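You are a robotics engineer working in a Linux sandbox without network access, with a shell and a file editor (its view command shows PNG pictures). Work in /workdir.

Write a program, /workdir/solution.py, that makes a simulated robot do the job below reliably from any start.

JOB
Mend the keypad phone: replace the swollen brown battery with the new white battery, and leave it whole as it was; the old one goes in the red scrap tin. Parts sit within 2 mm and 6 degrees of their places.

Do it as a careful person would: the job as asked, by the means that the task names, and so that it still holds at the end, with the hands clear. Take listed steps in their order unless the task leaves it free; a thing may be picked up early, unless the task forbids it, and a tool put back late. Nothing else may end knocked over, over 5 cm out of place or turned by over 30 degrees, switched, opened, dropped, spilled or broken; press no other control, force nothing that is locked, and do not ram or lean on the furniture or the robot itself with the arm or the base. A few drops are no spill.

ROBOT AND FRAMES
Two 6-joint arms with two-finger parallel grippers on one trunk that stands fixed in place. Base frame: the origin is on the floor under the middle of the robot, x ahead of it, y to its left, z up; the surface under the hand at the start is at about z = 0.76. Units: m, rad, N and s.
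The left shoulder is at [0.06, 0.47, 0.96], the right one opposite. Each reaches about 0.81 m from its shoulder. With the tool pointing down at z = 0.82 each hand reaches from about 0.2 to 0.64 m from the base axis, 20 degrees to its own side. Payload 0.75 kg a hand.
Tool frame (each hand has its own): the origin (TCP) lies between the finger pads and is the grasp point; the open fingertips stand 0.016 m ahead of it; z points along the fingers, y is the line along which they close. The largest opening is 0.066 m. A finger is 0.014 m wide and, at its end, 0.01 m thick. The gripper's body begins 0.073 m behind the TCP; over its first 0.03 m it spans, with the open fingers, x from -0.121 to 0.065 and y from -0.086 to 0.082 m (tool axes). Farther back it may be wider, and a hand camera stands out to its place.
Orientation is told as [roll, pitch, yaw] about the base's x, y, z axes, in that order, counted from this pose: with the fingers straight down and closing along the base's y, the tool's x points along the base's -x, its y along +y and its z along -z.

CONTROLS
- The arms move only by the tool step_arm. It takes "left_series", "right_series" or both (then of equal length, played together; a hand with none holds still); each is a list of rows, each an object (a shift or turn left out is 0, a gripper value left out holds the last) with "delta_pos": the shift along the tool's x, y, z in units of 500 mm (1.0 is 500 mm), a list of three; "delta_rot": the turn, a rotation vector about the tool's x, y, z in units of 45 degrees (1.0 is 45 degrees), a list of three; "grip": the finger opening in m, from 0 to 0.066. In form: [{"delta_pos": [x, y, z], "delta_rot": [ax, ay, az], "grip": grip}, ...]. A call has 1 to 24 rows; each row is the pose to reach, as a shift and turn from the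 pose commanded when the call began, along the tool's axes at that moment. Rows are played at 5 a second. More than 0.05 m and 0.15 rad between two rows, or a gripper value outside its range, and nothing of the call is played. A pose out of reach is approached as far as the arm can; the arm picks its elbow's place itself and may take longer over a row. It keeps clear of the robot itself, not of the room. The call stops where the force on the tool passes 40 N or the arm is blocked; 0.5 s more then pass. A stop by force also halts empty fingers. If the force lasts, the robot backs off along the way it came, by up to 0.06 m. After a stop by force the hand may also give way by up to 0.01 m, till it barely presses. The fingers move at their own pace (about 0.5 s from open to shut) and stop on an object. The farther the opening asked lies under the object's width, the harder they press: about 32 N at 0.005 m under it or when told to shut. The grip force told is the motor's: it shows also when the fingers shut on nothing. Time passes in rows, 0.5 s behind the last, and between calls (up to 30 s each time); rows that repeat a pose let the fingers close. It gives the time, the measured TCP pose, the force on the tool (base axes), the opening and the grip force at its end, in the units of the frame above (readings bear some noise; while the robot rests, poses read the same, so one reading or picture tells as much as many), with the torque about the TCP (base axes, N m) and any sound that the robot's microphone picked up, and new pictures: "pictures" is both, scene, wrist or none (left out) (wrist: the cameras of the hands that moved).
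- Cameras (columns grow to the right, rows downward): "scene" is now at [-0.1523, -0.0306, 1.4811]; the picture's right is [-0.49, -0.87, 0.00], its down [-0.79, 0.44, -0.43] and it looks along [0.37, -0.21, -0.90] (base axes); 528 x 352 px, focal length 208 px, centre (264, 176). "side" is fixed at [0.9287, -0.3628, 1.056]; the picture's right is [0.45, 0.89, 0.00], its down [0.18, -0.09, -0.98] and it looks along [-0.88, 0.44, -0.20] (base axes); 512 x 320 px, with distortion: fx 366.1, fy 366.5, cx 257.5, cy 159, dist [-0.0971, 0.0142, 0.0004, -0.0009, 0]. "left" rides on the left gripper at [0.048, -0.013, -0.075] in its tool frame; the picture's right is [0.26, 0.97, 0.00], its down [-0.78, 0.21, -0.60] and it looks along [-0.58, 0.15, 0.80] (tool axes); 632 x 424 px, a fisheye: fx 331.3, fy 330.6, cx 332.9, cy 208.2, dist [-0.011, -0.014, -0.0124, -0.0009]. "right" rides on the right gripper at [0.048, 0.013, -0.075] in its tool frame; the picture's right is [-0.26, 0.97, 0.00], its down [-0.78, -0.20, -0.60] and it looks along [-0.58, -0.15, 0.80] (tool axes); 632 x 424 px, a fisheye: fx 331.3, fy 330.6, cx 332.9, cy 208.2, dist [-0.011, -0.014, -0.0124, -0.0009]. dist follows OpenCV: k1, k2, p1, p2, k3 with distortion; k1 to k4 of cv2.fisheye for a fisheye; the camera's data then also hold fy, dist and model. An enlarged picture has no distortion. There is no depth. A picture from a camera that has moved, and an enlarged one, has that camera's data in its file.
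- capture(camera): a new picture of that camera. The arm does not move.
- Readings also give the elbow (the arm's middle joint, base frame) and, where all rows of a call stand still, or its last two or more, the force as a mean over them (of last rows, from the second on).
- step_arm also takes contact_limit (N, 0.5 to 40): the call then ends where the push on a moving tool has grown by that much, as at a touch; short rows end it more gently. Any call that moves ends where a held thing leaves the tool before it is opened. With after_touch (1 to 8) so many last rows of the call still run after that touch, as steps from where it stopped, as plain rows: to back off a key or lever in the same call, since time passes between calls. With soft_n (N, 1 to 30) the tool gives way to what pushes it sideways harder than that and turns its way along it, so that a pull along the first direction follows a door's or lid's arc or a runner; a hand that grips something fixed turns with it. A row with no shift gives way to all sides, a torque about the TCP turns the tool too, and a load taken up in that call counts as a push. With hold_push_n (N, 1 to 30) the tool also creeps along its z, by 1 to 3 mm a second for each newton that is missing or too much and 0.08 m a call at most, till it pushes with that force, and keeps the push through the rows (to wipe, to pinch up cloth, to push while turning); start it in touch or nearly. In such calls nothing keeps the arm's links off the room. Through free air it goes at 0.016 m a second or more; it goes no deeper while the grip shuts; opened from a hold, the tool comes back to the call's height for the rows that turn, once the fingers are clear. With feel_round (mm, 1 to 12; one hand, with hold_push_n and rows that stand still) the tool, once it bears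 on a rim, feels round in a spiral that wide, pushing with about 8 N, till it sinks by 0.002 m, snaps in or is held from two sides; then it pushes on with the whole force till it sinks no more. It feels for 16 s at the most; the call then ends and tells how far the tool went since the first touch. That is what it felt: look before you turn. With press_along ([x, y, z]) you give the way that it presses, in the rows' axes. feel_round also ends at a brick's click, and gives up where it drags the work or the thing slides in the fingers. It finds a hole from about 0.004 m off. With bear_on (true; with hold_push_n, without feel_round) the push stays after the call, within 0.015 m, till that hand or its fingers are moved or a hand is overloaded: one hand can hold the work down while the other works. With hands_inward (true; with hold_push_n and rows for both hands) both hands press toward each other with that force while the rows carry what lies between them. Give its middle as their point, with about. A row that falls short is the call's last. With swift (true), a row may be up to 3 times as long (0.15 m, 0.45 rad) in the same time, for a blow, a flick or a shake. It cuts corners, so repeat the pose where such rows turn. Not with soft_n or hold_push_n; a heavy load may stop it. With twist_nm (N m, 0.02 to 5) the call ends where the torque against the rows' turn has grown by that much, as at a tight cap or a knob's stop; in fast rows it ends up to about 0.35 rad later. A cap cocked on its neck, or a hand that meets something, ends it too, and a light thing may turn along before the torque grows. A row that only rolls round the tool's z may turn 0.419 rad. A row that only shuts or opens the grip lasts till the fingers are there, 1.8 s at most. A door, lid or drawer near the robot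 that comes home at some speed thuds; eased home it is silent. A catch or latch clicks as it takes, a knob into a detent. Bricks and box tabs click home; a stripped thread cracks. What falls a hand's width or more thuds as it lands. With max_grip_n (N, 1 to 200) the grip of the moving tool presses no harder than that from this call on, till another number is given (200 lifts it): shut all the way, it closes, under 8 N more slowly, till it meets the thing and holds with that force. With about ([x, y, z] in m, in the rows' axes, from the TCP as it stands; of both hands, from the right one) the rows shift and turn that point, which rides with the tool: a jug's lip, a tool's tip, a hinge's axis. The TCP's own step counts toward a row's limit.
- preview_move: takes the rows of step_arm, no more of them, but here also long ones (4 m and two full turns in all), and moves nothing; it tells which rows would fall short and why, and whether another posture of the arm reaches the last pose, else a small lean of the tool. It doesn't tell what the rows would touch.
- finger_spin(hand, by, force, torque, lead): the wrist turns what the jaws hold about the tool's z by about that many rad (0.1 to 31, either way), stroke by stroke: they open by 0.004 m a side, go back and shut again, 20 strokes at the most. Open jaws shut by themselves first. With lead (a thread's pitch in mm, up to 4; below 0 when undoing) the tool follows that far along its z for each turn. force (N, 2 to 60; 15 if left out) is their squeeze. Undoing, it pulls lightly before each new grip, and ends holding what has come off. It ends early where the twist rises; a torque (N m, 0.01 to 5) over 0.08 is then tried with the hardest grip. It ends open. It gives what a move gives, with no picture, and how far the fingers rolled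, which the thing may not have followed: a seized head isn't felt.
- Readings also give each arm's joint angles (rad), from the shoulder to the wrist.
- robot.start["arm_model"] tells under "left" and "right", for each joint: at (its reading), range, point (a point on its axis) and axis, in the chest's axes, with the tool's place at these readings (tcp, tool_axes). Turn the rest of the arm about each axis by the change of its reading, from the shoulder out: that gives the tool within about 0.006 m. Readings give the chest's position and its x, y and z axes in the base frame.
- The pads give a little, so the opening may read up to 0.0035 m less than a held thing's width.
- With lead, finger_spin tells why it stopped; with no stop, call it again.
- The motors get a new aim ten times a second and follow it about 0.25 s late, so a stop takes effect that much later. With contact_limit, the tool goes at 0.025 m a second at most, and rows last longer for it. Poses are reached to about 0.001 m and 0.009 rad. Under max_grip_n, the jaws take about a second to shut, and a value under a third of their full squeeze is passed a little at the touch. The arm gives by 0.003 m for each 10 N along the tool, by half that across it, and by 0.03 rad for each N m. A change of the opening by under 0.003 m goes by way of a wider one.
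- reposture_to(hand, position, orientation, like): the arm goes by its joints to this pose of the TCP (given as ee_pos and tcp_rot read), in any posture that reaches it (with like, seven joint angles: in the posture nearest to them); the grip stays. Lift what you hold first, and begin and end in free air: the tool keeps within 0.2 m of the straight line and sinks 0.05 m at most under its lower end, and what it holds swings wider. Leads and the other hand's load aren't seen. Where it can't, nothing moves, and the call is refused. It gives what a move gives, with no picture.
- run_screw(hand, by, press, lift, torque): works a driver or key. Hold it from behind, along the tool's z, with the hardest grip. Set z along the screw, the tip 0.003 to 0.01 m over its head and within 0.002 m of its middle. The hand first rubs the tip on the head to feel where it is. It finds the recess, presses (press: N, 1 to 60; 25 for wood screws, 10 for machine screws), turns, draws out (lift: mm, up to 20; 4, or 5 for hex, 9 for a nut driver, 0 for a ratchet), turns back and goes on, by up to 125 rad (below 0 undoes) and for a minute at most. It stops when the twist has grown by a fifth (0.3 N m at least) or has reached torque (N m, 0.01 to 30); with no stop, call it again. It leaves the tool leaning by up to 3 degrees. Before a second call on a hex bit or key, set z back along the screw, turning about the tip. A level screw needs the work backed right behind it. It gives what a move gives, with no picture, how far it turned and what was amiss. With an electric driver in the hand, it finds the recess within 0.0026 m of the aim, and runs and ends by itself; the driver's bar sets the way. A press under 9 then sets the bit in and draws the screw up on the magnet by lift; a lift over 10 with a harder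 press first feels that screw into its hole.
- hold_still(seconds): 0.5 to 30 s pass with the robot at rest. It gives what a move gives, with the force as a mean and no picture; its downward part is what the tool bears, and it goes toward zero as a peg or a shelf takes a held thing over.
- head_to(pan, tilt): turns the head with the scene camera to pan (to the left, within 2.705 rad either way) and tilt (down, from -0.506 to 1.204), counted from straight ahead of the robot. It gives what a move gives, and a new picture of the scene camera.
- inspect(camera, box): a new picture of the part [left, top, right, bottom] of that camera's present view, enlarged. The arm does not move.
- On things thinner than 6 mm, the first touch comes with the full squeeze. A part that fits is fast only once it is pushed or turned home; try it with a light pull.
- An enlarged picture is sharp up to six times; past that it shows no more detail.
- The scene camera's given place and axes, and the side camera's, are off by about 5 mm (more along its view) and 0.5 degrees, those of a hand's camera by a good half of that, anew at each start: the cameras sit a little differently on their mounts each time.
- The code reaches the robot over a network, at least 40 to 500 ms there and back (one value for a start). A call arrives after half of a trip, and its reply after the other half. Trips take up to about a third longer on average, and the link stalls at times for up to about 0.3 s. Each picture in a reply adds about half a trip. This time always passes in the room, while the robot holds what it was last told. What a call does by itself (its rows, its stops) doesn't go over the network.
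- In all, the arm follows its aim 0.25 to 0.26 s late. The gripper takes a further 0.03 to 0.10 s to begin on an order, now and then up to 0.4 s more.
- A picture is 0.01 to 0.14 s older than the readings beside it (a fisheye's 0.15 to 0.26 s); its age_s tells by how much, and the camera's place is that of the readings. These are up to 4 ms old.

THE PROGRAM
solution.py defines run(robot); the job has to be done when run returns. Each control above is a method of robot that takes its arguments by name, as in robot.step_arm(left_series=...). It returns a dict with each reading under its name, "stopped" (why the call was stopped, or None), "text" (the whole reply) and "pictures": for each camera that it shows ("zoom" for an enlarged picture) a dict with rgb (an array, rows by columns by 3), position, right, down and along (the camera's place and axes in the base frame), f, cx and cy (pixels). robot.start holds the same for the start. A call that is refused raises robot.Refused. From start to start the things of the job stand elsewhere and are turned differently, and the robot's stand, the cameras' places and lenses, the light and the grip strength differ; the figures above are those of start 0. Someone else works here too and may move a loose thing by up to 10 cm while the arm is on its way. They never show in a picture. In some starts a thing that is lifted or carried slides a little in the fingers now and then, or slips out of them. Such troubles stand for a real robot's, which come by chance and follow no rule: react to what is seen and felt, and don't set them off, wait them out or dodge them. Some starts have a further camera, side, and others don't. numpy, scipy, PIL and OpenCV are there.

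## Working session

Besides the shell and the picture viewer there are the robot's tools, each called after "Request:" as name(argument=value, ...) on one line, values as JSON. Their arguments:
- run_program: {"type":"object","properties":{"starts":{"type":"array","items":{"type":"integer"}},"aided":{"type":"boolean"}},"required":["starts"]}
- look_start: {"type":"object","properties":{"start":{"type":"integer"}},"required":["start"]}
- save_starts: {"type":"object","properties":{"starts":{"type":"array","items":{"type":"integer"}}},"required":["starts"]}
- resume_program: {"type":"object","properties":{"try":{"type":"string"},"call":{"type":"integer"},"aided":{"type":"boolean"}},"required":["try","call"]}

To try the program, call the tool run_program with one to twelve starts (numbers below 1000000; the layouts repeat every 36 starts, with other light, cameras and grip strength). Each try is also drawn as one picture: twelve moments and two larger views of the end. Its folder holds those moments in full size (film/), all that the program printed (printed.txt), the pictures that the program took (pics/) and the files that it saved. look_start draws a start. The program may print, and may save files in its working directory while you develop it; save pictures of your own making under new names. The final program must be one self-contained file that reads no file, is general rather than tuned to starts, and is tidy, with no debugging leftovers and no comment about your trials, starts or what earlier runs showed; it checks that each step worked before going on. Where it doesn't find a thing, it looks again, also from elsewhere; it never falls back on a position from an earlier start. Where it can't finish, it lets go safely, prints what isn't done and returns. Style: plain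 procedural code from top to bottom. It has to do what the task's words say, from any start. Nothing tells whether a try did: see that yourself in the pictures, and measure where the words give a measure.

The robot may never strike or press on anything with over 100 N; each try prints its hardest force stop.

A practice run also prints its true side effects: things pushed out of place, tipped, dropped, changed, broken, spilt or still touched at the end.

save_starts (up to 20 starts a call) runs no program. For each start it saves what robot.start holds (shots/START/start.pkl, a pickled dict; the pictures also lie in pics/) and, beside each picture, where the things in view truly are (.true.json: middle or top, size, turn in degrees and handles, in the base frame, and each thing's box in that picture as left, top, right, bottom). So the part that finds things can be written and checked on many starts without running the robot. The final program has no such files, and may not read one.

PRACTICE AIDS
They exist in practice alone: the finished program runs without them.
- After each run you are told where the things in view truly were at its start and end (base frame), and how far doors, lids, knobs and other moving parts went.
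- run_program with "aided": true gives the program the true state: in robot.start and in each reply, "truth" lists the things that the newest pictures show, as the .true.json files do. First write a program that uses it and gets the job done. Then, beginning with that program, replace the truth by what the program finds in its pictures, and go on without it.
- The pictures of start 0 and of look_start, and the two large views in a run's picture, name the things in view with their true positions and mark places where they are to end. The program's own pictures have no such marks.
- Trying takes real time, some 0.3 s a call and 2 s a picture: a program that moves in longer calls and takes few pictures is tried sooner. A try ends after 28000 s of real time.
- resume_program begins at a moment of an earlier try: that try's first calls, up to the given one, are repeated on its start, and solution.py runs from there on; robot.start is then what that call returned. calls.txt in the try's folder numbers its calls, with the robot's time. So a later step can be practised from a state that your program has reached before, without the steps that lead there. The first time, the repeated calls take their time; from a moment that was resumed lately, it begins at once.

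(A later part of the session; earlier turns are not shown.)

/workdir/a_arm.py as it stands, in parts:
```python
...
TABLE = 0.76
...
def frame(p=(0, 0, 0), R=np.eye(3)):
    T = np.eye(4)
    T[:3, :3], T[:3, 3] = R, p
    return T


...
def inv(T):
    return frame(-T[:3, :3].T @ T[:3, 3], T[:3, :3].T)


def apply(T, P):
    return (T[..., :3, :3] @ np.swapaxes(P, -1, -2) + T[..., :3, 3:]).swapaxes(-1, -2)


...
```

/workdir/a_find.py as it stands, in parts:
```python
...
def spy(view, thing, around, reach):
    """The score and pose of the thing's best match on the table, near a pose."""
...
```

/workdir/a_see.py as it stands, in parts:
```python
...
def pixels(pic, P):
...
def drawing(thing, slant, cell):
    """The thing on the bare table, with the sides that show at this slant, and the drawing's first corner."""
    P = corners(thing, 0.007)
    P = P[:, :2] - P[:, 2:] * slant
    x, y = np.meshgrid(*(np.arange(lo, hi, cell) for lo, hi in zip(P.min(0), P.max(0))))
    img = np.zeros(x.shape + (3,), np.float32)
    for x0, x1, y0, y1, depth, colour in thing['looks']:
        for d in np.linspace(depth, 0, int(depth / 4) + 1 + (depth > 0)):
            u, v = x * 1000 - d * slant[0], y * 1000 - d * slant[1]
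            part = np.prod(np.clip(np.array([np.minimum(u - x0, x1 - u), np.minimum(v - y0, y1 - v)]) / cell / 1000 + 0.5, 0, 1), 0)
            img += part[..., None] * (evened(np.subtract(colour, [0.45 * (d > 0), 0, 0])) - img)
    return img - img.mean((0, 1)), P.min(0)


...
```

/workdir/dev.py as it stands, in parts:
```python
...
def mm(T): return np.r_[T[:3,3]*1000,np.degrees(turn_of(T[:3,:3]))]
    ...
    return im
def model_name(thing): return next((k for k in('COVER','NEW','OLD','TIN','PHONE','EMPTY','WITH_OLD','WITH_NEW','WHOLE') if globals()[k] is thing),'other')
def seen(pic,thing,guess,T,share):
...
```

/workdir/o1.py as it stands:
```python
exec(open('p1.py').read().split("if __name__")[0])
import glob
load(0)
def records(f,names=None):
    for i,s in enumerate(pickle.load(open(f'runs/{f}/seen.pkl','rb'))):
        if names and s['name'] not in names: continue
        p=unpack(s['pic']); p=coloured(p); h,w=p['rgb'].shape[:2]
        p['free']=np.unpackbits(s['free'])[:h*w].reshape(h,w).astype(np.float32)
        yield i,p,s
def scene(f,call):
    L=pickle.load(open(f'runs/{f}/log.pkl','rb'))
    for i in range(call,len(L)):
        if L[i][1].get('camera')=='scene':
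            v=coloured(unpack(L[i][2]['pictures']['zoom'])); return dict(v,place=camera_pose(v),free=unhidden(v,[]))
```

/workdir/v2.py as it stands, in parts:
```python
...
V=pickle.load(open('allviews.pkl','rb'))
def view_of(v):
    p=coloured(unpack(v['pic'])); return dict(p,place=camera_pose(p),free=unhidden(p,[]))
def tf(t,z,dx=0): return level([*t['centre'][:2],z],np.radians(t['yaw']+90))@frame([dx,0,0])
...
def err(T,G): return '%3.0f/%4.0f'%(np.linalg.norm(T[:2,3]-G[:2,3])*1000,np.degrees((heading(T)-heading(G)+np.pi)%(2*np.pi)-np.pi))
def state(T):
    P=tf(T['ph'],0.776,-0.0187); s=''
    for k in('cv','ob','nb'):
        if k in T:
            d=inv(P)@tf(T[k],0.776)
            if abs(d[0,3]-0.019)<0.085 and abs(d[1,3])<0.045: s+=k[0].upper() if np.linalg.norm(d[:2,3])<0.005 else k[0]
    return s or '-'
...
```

```bash
cd /workdir && mkdir -p old/v2 && cp a_*.py dev.py old/v2/ && grep -h "sits" runs/03[23]*/out.txt | grep -v "^ *sits.* 0 0\." | cut -c1-90 | head -50; cat > a_things.py <<'E'


# ---------------------------------------------------------------- the things
# A thing's frame lies in the middle of its top, x along its length: the phone's at its cover, toward its head,
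# a battery's toward its contacts. Drawings are in mm. Colours are brightness, green over red and green over blue.

BRIGHT, GREENER, GREYER = np.array([1.0, 0, 0]), np.array([0, 0.5, 0]), np.array([0, 1.5, -1.0])
TEAL, GREY, PALE, RED = (0.45, 0.57, -0.08), (-0.13, 0.09, -0.06), (0.05, 0.1, -0.08), (0.07, -0.42, 0)
WHITE, BEIGE, BLACK, GOLD = (0.9, 0.11, -0.07), (0.65, 0.08, 0.03), (-0.25, 0.1, -0.07), (0.6, 0, 0.12)
WOOD = (0, -0.11, 0.08)


def lines(ends, kind, step=1.5):
    """Points along straight edges, each with its direction and the colour step from its right to its left."""
    rows = []
    for a, b in np.array(ends, float):
        length = np.linalg.norm(b - a)
        n = int(length / step) + 1
        rows += [[*(a + (b - a) * (k + 0.5) / n) / 1000, *(b - a) / length, *kind] for k in range(n)]
    return np.array(rows)


def oblong(x0, x1, y0, y1, z):
    c = [(x0, y0, z), (x1, y0, z), (x1, y1, z), (x0, y1, z)]
    return [(c[k], c[(k + 1) % 4]) for k in range(4)]


def outline(x0, x1, width, radius, top, bottom, bevel, kind, eye):
    """The silhouette of a rounded slab as the eye sees it."""
    E = []
    for k, (a, b) in enumerate(oblong(x0 + radius, x1 - radius, radius - width / 2, width / 2 - radius, top)):
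        angles = (k - 1 + np.linspace(0, 1, 5 if radius > 2 else 2)) * np.pi / 2
        arc = [np.add(b, radius * np.array([np.cos(t), np.sin(t), 0])) for t in angles]
        E += [lines([(arc[0] + np.subtract(a, b), arc[0])], kind, 2), lines(list(zip(arc, arc[1:])), kind, 3)]
    E = np.vstack(E)
    out = np.cross(E[:, 3:6], [0, 0, 1])
    sight = eye - E[:, :3]
    facing = (sight * out).sum(1)
    slope = np.arctan2(np.abs(facing), sight[:, 2])
    E[:, :3] -= out * (bevel / 1000 * (1 - np.cos(slope)))[:, None]
    inset = bevel * (1 - np.sin(slope))
    E[:, 2] = np.where(facing > 0, bottom + inset, top - inset) / 1000
    return E


def cover_edges(eye):
    return outline(-39.35, 39.35, 50, 5.8, 0, -8.8, 0.7, GREENER, eye)


def tin_edges(eye):
    return outline(-60, 60, 90, 8, 0, -28, 1, -GREENER, eye)


def battery_edges(eye):
    """A battery's rim, its black band and its contacts."""
    top = lines(oblong(-26.3, 26.3, -16.7, 16.7, -0.1), BRIGHT, 2)
    sight = eye - top[:, :3]
    over_side = (np.cross(top[:, 3:6], [0, 0, 1]) * sight).sum(1) > 0.2 * sight[:, 2]
    rim = np.vstack([outline(-26.6, 26.6, 34, 0.8, 0, -5, 0.2, BRIGHT, eye), top[over_side]])
    E = [rim[(rim[:, 0] < 0.019) | (rim[:, 2] < -0.002)], lines([((18.8, -16, 0), (18.8, 16, 0))], BRIGHT)]
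    for y in (-4, -8, -12):
        a, _, b, c = oblong(21.8, 25.6, y - 1.35, y + 1.35, 0)
        E.append(lines([a, b, c], BRIGHT, 1))
    return np.vstack(E)


def face_edges(eye):
    E = battery_edges(eye)
    return E[E[:, 2] > -0.002]


def head_edges(eye):
    """The rim of the phone's head, and its speaker's slots."""
    rim = outline(-39.3, 76.55, 50, 7.6, 0, -14.3, 2.1, GREYER, eye)
    slots = [lines(oblong(44.85, 51.9, y - 0.65, y + 0.65, 0), BRIGHT, 2.5) for y in range(-9, 10, 3)]
    return np.vstack([rim[rim[:, 0] > 0.046]] + slots)


def whole_edges(eye):
    cover = cover_edges(eye)
    return np.vstack([cover[cover[:, 0] < 0.035], lines([((39.1, -17, -0.3), (39.1, 17, -0.3))], GREENER, 2), head_edges(eye)])


def phone_edges(eye):
    """The open phone's head, body, contacts and the walls of its bay."""
    body = outline(-39.3, 76.55, 50, 7.6, -6.9, -14.3, 1.7, GREYER, eye)
    contacts = [lines(oblong(26.5, 29.4, y - 1.15, y + 1.15, -4.15)[:3], BRIGHT) for y in (-4, -8, -12)]
    walls = [((-29.3, -17, -4.1), (-29.3, 17, -4.1)), ((26.4, 17, -4.1), (26.4, -1, -4.1))]
    for a, b in ((-27.5, -16.4), (12.5, 25)):
        walls += [((a, 18.35, -4.1), (b, 18.35, -4.1)), ((b, -18.35, -4.1), (a, -18.35, -4.1))]
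    return np.vstack([head_edges(eye), body[body[:, 0] < 0.034], *contacts, lines(walls, BRIGHT)])


def empty_edges(eye):
    labels = oblong(-23.45, -3.4, -14, 14, -8) + oblong(4.45, 20.5, -13, 13, -8)
    return np.vstack([phone_edges(eye), lines(labels, BRIGHT, 2.3)])


def loaded_edges(eye):
    return np.vstack([phone_edges(eye), face_edges(eye - BAY[:3, 3]) + np.r_[BAY[:3, 3], [0] * 6]])


def battery_looks(colour, x=0, top=0, bottom=5):
    """Like all looks, patches in the order of painting: their bounds in x, y and depth, and their colour."""
    return [(x - 26.5, x + 26.5, -17, 17, top, bottom, colour), (x + 19, x + 26, -16.6, 16.6, top, top, BLACK),
            (x + 22, x + 26.5, -13, -3, top, top, GOLD), (x - 21, x - 14.4, -10.3, 10.3, top, top, (0.55, 0.1, -0.07))]


BODY = [(-39.3, 76.7, -25, 25, 7, 16, GREY), (-37, -29, -19, 19, 4, 4, PALE), (26, 35, -22, 22, 4, 4, PALE), (26, 29.4, -13, -3, 4, 4, GOLD)]
TOP = [(39.3, 76.7, -25, 25, 0, 7, GREY), (44.4, 51.4, -9.6, 9.6, 0, 0, (0.25, 0.1, -0.07))]
LABELS = [(-23.5, -3.4, -14, 14, 8, 8, WHITE), (4.5, 20.5, -13, 13, 8, 8, (0.6, 0.08, -0.04))]

# A thing's box holds its least and most x, half its width and its height. It is gripped at middle, so deep and so hard.
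COVER = dict(name='cover', box=(-0.0393, 0.0393, 0.025, 0.0085), middle=0, depth=0.0065, squeeze=20,
             edges=cover_edges, looks=[(-39.3, 39.3, -25, 25, 0, 8, TEAL)])
NEW = dict(name='new battery', box=(-0.0265, 0.0265, 0.017, 0.0053), middle=0, depth=0.0043, squeeze=15,
           edges=battery_edges, looks=battery_looks(WHITE))
OLD = dict(NEW, name='old battery', looks=battery_looks(BEIGE))
TIN = dict(name='tin', box=(-0.06, 0.06, 0.045, 0.028), edges=tin_edges, looks=[(-60, 60, -45, 45, 0, 18, RED)])
EMPTY = dict(name='phone', box=(-0.0393, 0.0767, 0.025, 0.016), middle=0.015, depth=0.013, squeeze=25,
             edges=empty_edges, looks=BODY + LABELS + TOP)
WITH_OLD = dict(EMPTY, edges=loaded_edges, looks=BODY + battery_looks(BEIGE, -1.2, 3, 3) + TOP)
WITH_NEW = dict(WITH_OLD, looks=BODY + battery_looks(WHITE, -1.2, 3, 3) + TOP)
WHOLE = dict(EMPTY, edges=whole_edges, looks=BODY + TOP + COVER['looks'], weight=0.75)
BAY = frame([-0.0012, 0, -0.0032])
BENCH = frame([0.42, 0, TABLE])
HEAD = np.array([0.055, 0, 0])


def corners(thing, margin=0):
    x0, x1, y, depth = thing['box']
    return np.array([[a, b, c] for a in (x0 - margin, x1 + margin) for b in (-y - margin, y + margin) for c in (0, -depth)])
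E
python3 - <<'E'
s=open('/workdir/a_see.py').read()
s=s.replace("""    for x0, x1, y0, y1, depth, colour in thing['looks']:
        for d in np.linspace(depth, 0, int(depth / 4) + 1 + (depth > 0)):""","""    for x0, x1, y0, y1, top, bottom, colour in thing['looks']:
        for d in np.linspace(bottom, top, (bottom - top + 7) // 4):""").replace("0.45 * (d > 0)","0.45 * (d > top)")
open('/workdir/a_see.py','w').write(s)
s=open('/workdir/dev.py').read()
s=s.replace("'PHONE','EMPTY'","'EMPTY'")
open('/workdir/dev.py','w').write(s)
E
cat > v3.py <<'E'
exec(open('v2.py').read().split("if __name__")[0])
seenk=set(); W=[]
for i,v in enumerate(V):
    k=(v['run'][4:],state(v['T']),tuple(np.round(np.array(v['T']['ph']['centre'])/0.02)))
    if k not in seenk or i in(51,57): seenk.add(k); W.append((i,v))
for i,v in W[int(sys.argv[1])::2]:
    view=view_of(v); T=v['T']; P=tf(T['ph'],0.776,-0.0187)
    R=[spy(view,f,BENCH,0.28) for f in(WHOLE,EMPTY,WITH_OLD,WITH_NEW)]
    tin=spy(view,TIN,BENCH,0.28)[1]
    N=[spy(view,NEW,P,0.03),spy(view,OLD,P,0.03),spy(view,OLD,tin,0.04)]
    print('%3d %-12s %3d %-3s |'%(i,v['run'],v['call'],state(T)),' '.join('%.2f %s'%(s,err(X,P)) for s,X in R),'|',' '.join('%.2f %s'%(s,err(X,tf(T[k],0)) if k in T else '   -    ') for (s,X),k in zip(N,('nb','ob','ob'))),flush=True)
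E
export OMP_NUM_THREADS=1; time (python3 v3.py 0 > v2a.txt & python3 v3.py 1 > v2b.txt; wait); sort -n v2a.txt v2b.txt | sort -k4,4 -s | cut -c1-130
```

```text
   sits [-0.13  0.29  0.12  0.39 -0.33  0.32] 0.839 1.0
   sits [ 0.39 -0.08  0.62 -0.07  0.    0.33] 0.991 0.983
   sits [ 0.27  0.03 -0.46  0.25 -0.33  0.2 ] 1.0 1.0
   sits [ 0.07 -0.27 -0.35 -0.13 -0.46 -0.16] 0.923 1.0
   sits [ 1.05 -0.09 -0.64  0.27  0.98 -0.11] 0.991 0.911
   sits [ 0.47 -0.14 -0.12  0.13  0.48 -0.11] 1.0 0.976
   sits [ 0.23 -0.52 -0.27  0.16 -0.64 -0.03] 0.923 1.0
   sits [ 0.87 -0.06 -0.62 -0.19  0.66 -0.16] 0.991 0.927
   sits [ 0.62 -0.02 -0.22 -0.16  0.6  -0.15] 1.0 0.935
   sits [ 0.47  0.44  0.08  0.62 -0.45 -0.  ] 0.941 1.0
   sits [ 0.03  0.01  1.04  0.   -0.05  0.42] 0.981 0.942
   sits [0.31 0.13 0.5  0.06 0.85 0.06] 0.981 0.968
   sits [ 0.54  0.19 -0.04  0.56 -0.76  0.23] 0.908 1.0
   sits [-0.01 -0.03 -0.11  0.18 -0.3  -0.23] 0.979 1.0
   sits [-0.17  0.02  0.04 -0.13 -0.15 -0.41] 1.0 0.976
   sits [ 1.44 -4.63 -0.56  0.96 -1.01  0.55] 0.843 0.558
   sits [ 1.47 -4.66 -0.61  0.84 -1.    0.53] 0.839 0.579
   sits [ 1.28 -4.62 -0.59  1.36 -0.7   0.8 ] 0.846 0.537
   sits [ 1.22 -4.64 -0.52  1.52 -0.7   0.94] 0.853 0.519
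   sits [ 2.04 -4.22 -3.16  0.02  2.67  0.18] 0.85 0.516
   sits [ 1.41 -4.63 -0.97  1.08 -0.72  0.65] 0.836 0.568
   sits [ 1.27 -4.46 -0.68  0.96 -0.73  0.45] 0.85 0.558
   sits [ 1.41 -4.65 -0.62  1.18 -0.87  0.71] 0.846 0.54
   sits [ 1.26 -4.65 -0.54  1.24 -0.79  0.71] 0.846 0.516
   sits [ 1.32 -4.59 -0.55  0.98 -0.82  0.54] 0.832 0.537
   sits [ 1.25 -4.48 -0.53  1.01 -0.71  0.49] 0.864 0.547
   sits [ 1.58 -4.19 -2.79  0.16  2.81  0.11] 0.853 0.484
   sits [-0.02 -0.02  0.11  0.44 -0.84 -0.53] 0.906 1.0
   sits [-0.21  0.11  0.33 -0.   -0.08  0.23] 0.991 0.984
   sits [-0.06  0.17  0.13  0.02 -0.21  0.17] 1.0 0.992
   sits [-0.29  0.38 -0.15  0.55 -1.27  0.18] 0.911 1.0
   sits [ 0.02  0.08 -0.09  0.09 -0.22  0.44] 0.981 0.992
   sits [ 0.44  0.22 -0.05 -0.32  0.47  0.28] 0.981 0.968
  2 029_start18   77 -   | 0.65 151/  46 0.86   7/   1 0.74   6/   1 0.78   6/   1 | 0.62 220/ -10 0.52 134/ 116 0.15 333/ 114
 33 032_start0    74 -   | 0.65 104/  67 0.87   6/  -2 0.76   4/   1 0.80   4/   1 | 0.64 112/  41 0.56 161/-107 0.71   9/   2
 39 032_start1   104 -   | 0.65 117/  28 0.88   7/  -2 0.77   6/  -2 0.81   6/  -2 | 0.65 200/ -41 0.56 247/ 125 0.70   9/   0
 51 032_start5    93 -   | 0.64  66/-157 0.88  13/  -1 0.73  14/  -1 0.75  14/  -1 | 0.61 224/-142 0.54  62/-172 0.30 101/  -5
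 55 032_start5   205 -   | 0.64  71/  22 0.88  13/  -2 0.74  12/  -2 0.77  12/  -2 | 0.62 134/ 171 0.55 132/-171 0.69  16/  -2
 57 032_start5   251 -   | 0.63  71/  22 0.88  14/   1 0.74  12/  -2 0.77  12/  -2 | 0.62  70/   8 0.55 133/-171 0.69  16/  -2
 62 033_start12  139 -   | 0.64 114/ -26 0.89   8/   1 0.73   6/  -2 0.76   6/  -2 | 0.58  77/-170 0.52 218/ 117 0.72   9/   1
 63 033_start12  167 -   | 0.64 165/  55 0.84  11/  -2 0.73  10/  -2 0.75  10/  -2 | 0.63  75/ 112 0.56 148/ -57 0.72   9/   1
 64 033_start12  192 -   | 0.64 172/  54 0.88   8/   0 0.76   7/   0 0.78   7/   0 | 0.62  76/ 106 0.54 163/  34 0.71   9/   1
 65 033_start12  214 -   | 0.64 183/  52 0.88   7/  -2 0.77   6/  -2 0.80   6/  -2 | 0.63  89/  96 0.54 157/  36 0.71   9/   1
 66 033_start12  225 -   | 0.64 163/  57 0.89   8/   0 0.78   7/   0 0.80   7/   0 | 0.62  97/ -91 0.55 152/ -59 0.72   9/   1
 73 033_start13  109 -   | 0.66 206/ 165 0.84  12/   0 0.73  11/   0 0.77  11/   0 | 0.59  61/-151 0.55 118/ -93 0.69  17/   0
 74 033_start13  131 -   | 0.66 168/ 102 0.79  14/   3 0.72  14/   3 0.75  13/   3 | 0.65  62/ -88 0.57 132/  60 0.68  17/   0
 75 033_start13  158 -   | 0.66 190/  76 0.86  16/   1 0.76  16/   1 0.79  16/   1 | 0.64 137/ -59 0.52 160/ -10 0.68  17/   0
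 83 033_start3    82 -   | 0.64 108/  24 0.80   7/  -0 0.73   8/  -0 0.78   8/  -0 | 0.60 174/-165 0.55 107/  86 0.67   6/  -1
 88 033_start4   103 -   | 0.64  96/ -86 0.82   7/  -2 0.71   7/  -2 0.75   8/  -2 | 0.64 149/ 177 0.55 126/-105 0.35 150/   7
 89 033_start4   131 -   | 0.65 134/-106 0.85   9/  -1 0.74   9/  -1 0.78   9/  -1 | 0.67 172/-160 0.53 104/ -88 0.35 150/   7
 96 033_start6   101 -   | 0.63  80/ -83 0.81  11/  -2 0.69  11/   1 0.73  11/   1 | 0.61 122/-106 0.54 126/ -96 0.35 211/  19
 97 033_start6   127 -   | 0.64 103/  69 0.83  10/   0 0.72  10/   0 0.76  10/   0 | 0.64 162/ -81 0.51  92/ -71 0.35 208/  16
  0 024_start18    6 C   | 0.68   8/  -1 0.54 219/ -73 0.52 212/ -70 0.69 212/ -73 | 0.62 220/ -11 0.53    -     0.30    -    
  8 031_start0     8 C   | 0.70   6/  -1 0.57   7/  -1 0.55   7/  -1 0.70 116/-130 | 0.61 114/-140 0.52    -     0.32    -    
 14 031_start1     8 C   | 0.70   6/  -1 0.57   5/  -1 0.55   5/  -1 0.70 276/ 173 | 0.63 274/ -84 0.53    -     0.30    -    
 15 031_start1    42 C   | 0.70   6/   1 0.57   6/   1 0.54   6/   1 0.70 226/ 130 | 0.62 201/ 139 0.54    -     0.30    -    
 25 031_start5     8 C   | 0.68  14/   0 0.52 223/ 156 0.52  15/   0 0.63 222/ 141 | 0.63 219/ -50 0.55    -     0.30    -    
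 26 031_start5    44 C   | 0.70  14/  -1 0.60  16/   2 0.58  16/   2 0.63 213/  56 | 0.61 229/  38 0.54    -     0.30    -    
 58 033_start12    8 C   | 0.70   8/  -2 0.56  10/   1 0.54  10/   1 0.67  87/  25 | 0.63 106/-113 0.54    -     0.33    -    
 59 033_start12   32 C   | 0.70   8/   1 0.58   9/   1 0.56   9/   1 0.65  93/ -26 | 0.62  63/ -71 0.54    -     0.33    -    
 70 033_start13    8 C   | 0.67  17/  -2 0.52  17/   1 0.51  17/   1 0.65 132/ -20 | 0.60 129/ -68 0.51    -     0.35    -    
 71 033_start13   32 C   | 0.67  13/   0 0.54  16/  -3 0.54  16/  -3 0.66  98/  66 | 0.61 103/  29 0.54    -     0.37    -    
 78 033_start2     8 C   | 0.69   7/   0 0.54 211/ 126 0.53 211/ 126 0.69 210/ 129 | 0.62 208/ 136 0.54    -     0.31    -    
 79 033_start2    31 C   | 0.70   7/  -1 0.54 223/ 173 0.54 222/ 176 0.70 221/ 176 | 0.61 198/ -88 0.53    -     0.31    -    
 81 033_start3     8 C   | 0.65   7/  -1 0.53   7/  -1 0.53   7/  -1 0.61 173/-106 | 0.60 179/  16 0.48    -     0.39    -    
 85 033_start4     8 C   | 0.68   9/  -1 0.52   6/   2 0.50   6/   2 0.68 175/  74 | 0.64 171/-163 0.54    -     0.29    -    
 86 033_start4    32 C   | 0.69   8/   0 0.54   6/   0 0.52   6/   0 0.68 153/  93 | 0.62 157/  -2 0.53    -     0.29    -    
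 93 033_start6     8 C   | 0.68  10/  -1 0.52 145/ 173 0.51 143/ 173 0.68 143/ 173 | 0.62 165/ -80 0.53    -     0.29    -    
 94 033_start6    31 C   | 0.69  10/   1 0.52 115/-164 0.51 113/-164 0.68 113/-164 | 0.63 127/  77 0.53    -     0.30    -    
 36 032_start0   154 CN  | 0.70   7/  -1 0.55   7/  -1 0.53   7/  -1 0.60   7/  -1 | 0.61  14/  90 0.53 169/ -12 0.71   9/   2
 42 032_start1   219 CN  | 0.70   7/  -1 0.57   7/   2 0.55   7/   2 0.61   7/   2 | 0.62  20/ -87 0.54 238/-146 0.70   9/   0
 43 032_start1   263 CN  | 0.70   6/  -2 0.57   5/  -2 0.55   5/  -2 0.62   5/  -2 | 0.63  30/  90 0.53 263/ -10 0.70   9/   0
 47 032_start18  145 CN  | 0.68   7/  -1 0.53   6/  -1 0.51   6/  -1 0.58   6/  -1 | 0.62  15/ -90 0.53 139/ -14 0.11 252/ -72
 69 033_start12  309 CN  | 0.70   9/  -1 0.55  11/   2 0.54  11/   2 0.60  11/   2 | 0.63  18/ -85 0.55 158/ 122 0.72   9/   1
 77 033_start13  253 CN  | 0.67  16/   0 0.52  17/   0 0.50  17/   0 0.56  17/   0 | 0.60   9/ -87 0.52 156/  90 0.68  17/   0
 92 033_start4   271 CN  | 0.68  10/  -1 0.53   7/   2 0.51   7/   2 0.58   7/   2 | 0.64  22/ -90 0.55  97/  11 0.31 302/   7
100 033_start6   220 CN  | 0.68   9/   0 0.53   8/   0 0.51   8/   0 0.58   8/   0 | 0.62  24/ -90 0.53  97/  22 0.35 209/  16
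  6 029_start18  246 N   | 0.65 150/  46 0.72   6/   1 0.80   6/   1 0.89   6/   1 | 0.70   7/   0 0.65 134/ -58 0.70   6/  -0
 34 032_start0   107 N   | 0.65 102/  68 0.74   6/  -1 0.80   5/  -1 0.90   5/  -1 | 0.75  12/  -1 0.69 168/  78 0.71   9/   2
 41 032_start1   183 N   | 0.65 118/  29 0.76   6/  -1 0.79   6/  -1 0.90   6/  -1 | 0.76   6/   0 0.69 242/ -56 0.70   9/   0
 68 033_start12  270 N   | 0.64 160/  61 0.75   8/   1 0.82   7/  -2 0.90   7/  -2 | 0.72  15/   0 0.67 171/-153 0.71   9/   1
 76 033_start13  193 N   | 0.66 190/  76 0.74  17/   1 0.80  16/   1 0.88  16/   1 | 0.65  23/  -1 0.64 168/ 176 0.68  17/   0
 90 033_start4   178 N   | 0.65 137/  71 0.72   9/  -1 0.79   9/  -1 0.89   9/  -1 | 0.70   2/   1 0.66 105/ 101 0.36 150/   7
 99 033_start6   183 N   | 0.64 102/  69 0.70  11/   0 0.77  10/  -3 0.86  10/  -3 | 0.71   6/   0 0.68  95/ 112 0.35 208/  16
  1 029_start18   46 O   | 0.65 151/  46 0.69   7/   1 0.85   7/   1 0.78   7/   1 | 0.50 219/ -13 0.54   7/   0 0.30 140/  82
  9 031_start0   127 O   | 0.65 108/  71 0.72   6/  -1 0.86   6/  -1 0.80   6/  -1 | 0.51 111/  43 0.56  12/   0 0.31 146/ 101
 16 031_start1    81 O   | 0.65 115/  28 0.73   6/   1 0.87   6/   1 0.81   6/   1 | 0.53 199/ 139 0.60   7/   0 0.30 284/  31
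 27 031_start5    82 O   | 0.64  65/-157 0.71  16/   2 0.85  15/  -1 0.80  15/  -1 | 0.54 211/ -52 0.61  20/   0 0.30 176/ -13
 32 032_start0    45 O   | 0.65 103/  68 0.72   7/  -1 0.86   6/  -1 0.80   6/  -1 | 0.51 113/  43 0.56  12/   0 0.32 149/ 101
 61 033_start12  109 O   | 0.64 115/ -27 0.70  10/  -0 0.87   8/  -0 0.81   8/  -0 | 0.52  84/ -76 0.61  22/-180 0.33 212/ -24
 72 033_start13   74 O   | 0.66 205/ 165 0.66  15/   0 0.82  13/   0 0.77  13/   0 | 0.49  70/ 119 0.59  23/-180 0.36  97/ 162
 82 033_start3    47 O   | 0.64 112/  23 0.68   8/  -1 0.80   8/  -1 0.76   8/  -1 | 0.52 175/-164 0.53  12/ 178 0.38  95/  93
 87 033_start4    74 O   | 0.64  97/ -86 0.67   8/  -2 0.82   8/  -2 0.75   8/  -2 | 0.51 149/ 177 0.56   4/   0 0.29 127/ 100
 95 033_start6    72 O   | 0.63  81/ -83 0.65  10/  -2 0.80  10/  -2 0.74  10/  -2 | 0.49 120/-106 0.55   5/   0 0.29 130/  34
 60 033_start12   78 cO  | 0.53  29/ 105 0.53  10/   3 0.54  10/   3 0.64  82/-114 | 0.59  87/ -64 0.55  20/-174 0.33 175/-111
 80 033_start2    71 cO  | 0.61  49/  97 0.54 262/ 136 0.53 260/ 139 0.70 259/ 139 | 0.46 271/ 138 0.42  28/ -90 0.31 120/  79
 56 032_start5   224 n   | 0.60  71/  22 0.83  13/  -2 0.71  12/  -2 0.73  12/  -2 | 0.54  77/ -97 0.54 140/   9 0.69  16/  -2
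real	4m30.163s
user	8m41.368s
sys	0m1.081s
```

```bash
cd /workdir && grep -h "TIN 0.28\|TIN 0.02\|truth red\|call [0-9]*$" runs/033_start4/out.txt | head -30; cat > v4.py <<'E'
exec(open('v2.py').read().split("if __name__")[0])
ims=[]
for i in (88,47,99,83):
    v=V[i]; view=view_of(v); s,T=spy(view,TIN,BENCH,0.28); G=tf(v['T']['tin'],0.788); print(i,s,err(T,G),spy(view,TIN,G,0.03)[0])
    im=view['rgb'].copy(); uv=pixels(view,apply(inv(view['place'])@T,corners(TIN)))
    for p in uv: cv2.circle(im,tuple(int(a) for a in p),2,(0,255,0),-1)
    ims.append(im)
cv2.imwrite('pics/m.png',cv2.resize(np.vstack([np.hstack(ims[:2]),np.hstack(ims[2:])]),None,fx=1.4,fy=1.4)[...,::-1])
E
python3 v4.py
```

```text
open_phone call 0
      truth red scrap tin [0.393, -0.138, 0.774] -7.0 0
   spy TIN 0.02 0.124 [431.83  23.26   6.  ]
   spy TIN 0.28 0.688 [ 395.25 -135.55  174.  ]
open_phone call 27
      truth red scrap tin [0.393, -0.138, 0.774] -7.0 0
   spy TIN 0.02 0.689 [ 395.21 -135.93  174.  ]
   spy TIN 0.28 0.689 [ 395.25 -135.55  174.  ]
open_phone call 69
      truth red scrap tin [0.393, -0.138, 0.774] -7.0 0
   spy TIN 0.02 0.689 [ 395.27 -135.34  174.  ]
   spy TIN 0.28 0.688 [ 395.25 -135.55  174.  ]
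scrap_old_battery call 74
      truth red scrap tin [0.393, -0.138, 0.774] -7.0 0
   spy TIN 0.02 0.689 [ 395.23 -135.71  174.  ]
   spy TIN 0.28 0.688 [ 395.25 -135.55  174.  ]
scrap_old_battery call 98
      truth red scrap tin [0.393, -0.138, 0.774] -7.0 0
   spy TIN 0.02 0.452 [ 395.26 -135.04  174.97]
   spy TIN 0.28 0.413 [264.7  -51.07 -90.  ]
put_phone_back call 103
      truth red scrap tin [0.393, -0.138, 0.774] -7.0 0
   spy TIN 0.02 0.454 [ 395.25 -135.11  174.97]
   spy TIN 0.28 0.41 [263.7  -51.07 -90.  ]
put_phone_back call 126
      truth red scrap tin [0.393, -0.138, 0.774] -7.0 0
   spy TIN 0.02 0.451 [ 395.25 -135.2   174.97]
   spy TIN 0.28 0.401 [263.7  -51.07 -90.  ]
fit_new_battery call 131
      truth red scrap tin [0.393, -0.138, 0.774] -7.0 0
88 0.4125603 155/ -83 0.4539316
47 0.40176055 239/  94 0.4617765
99 0.38133052 206/ -94 0.48839447
83 0.45816228   9/  -2 0.46377113
```

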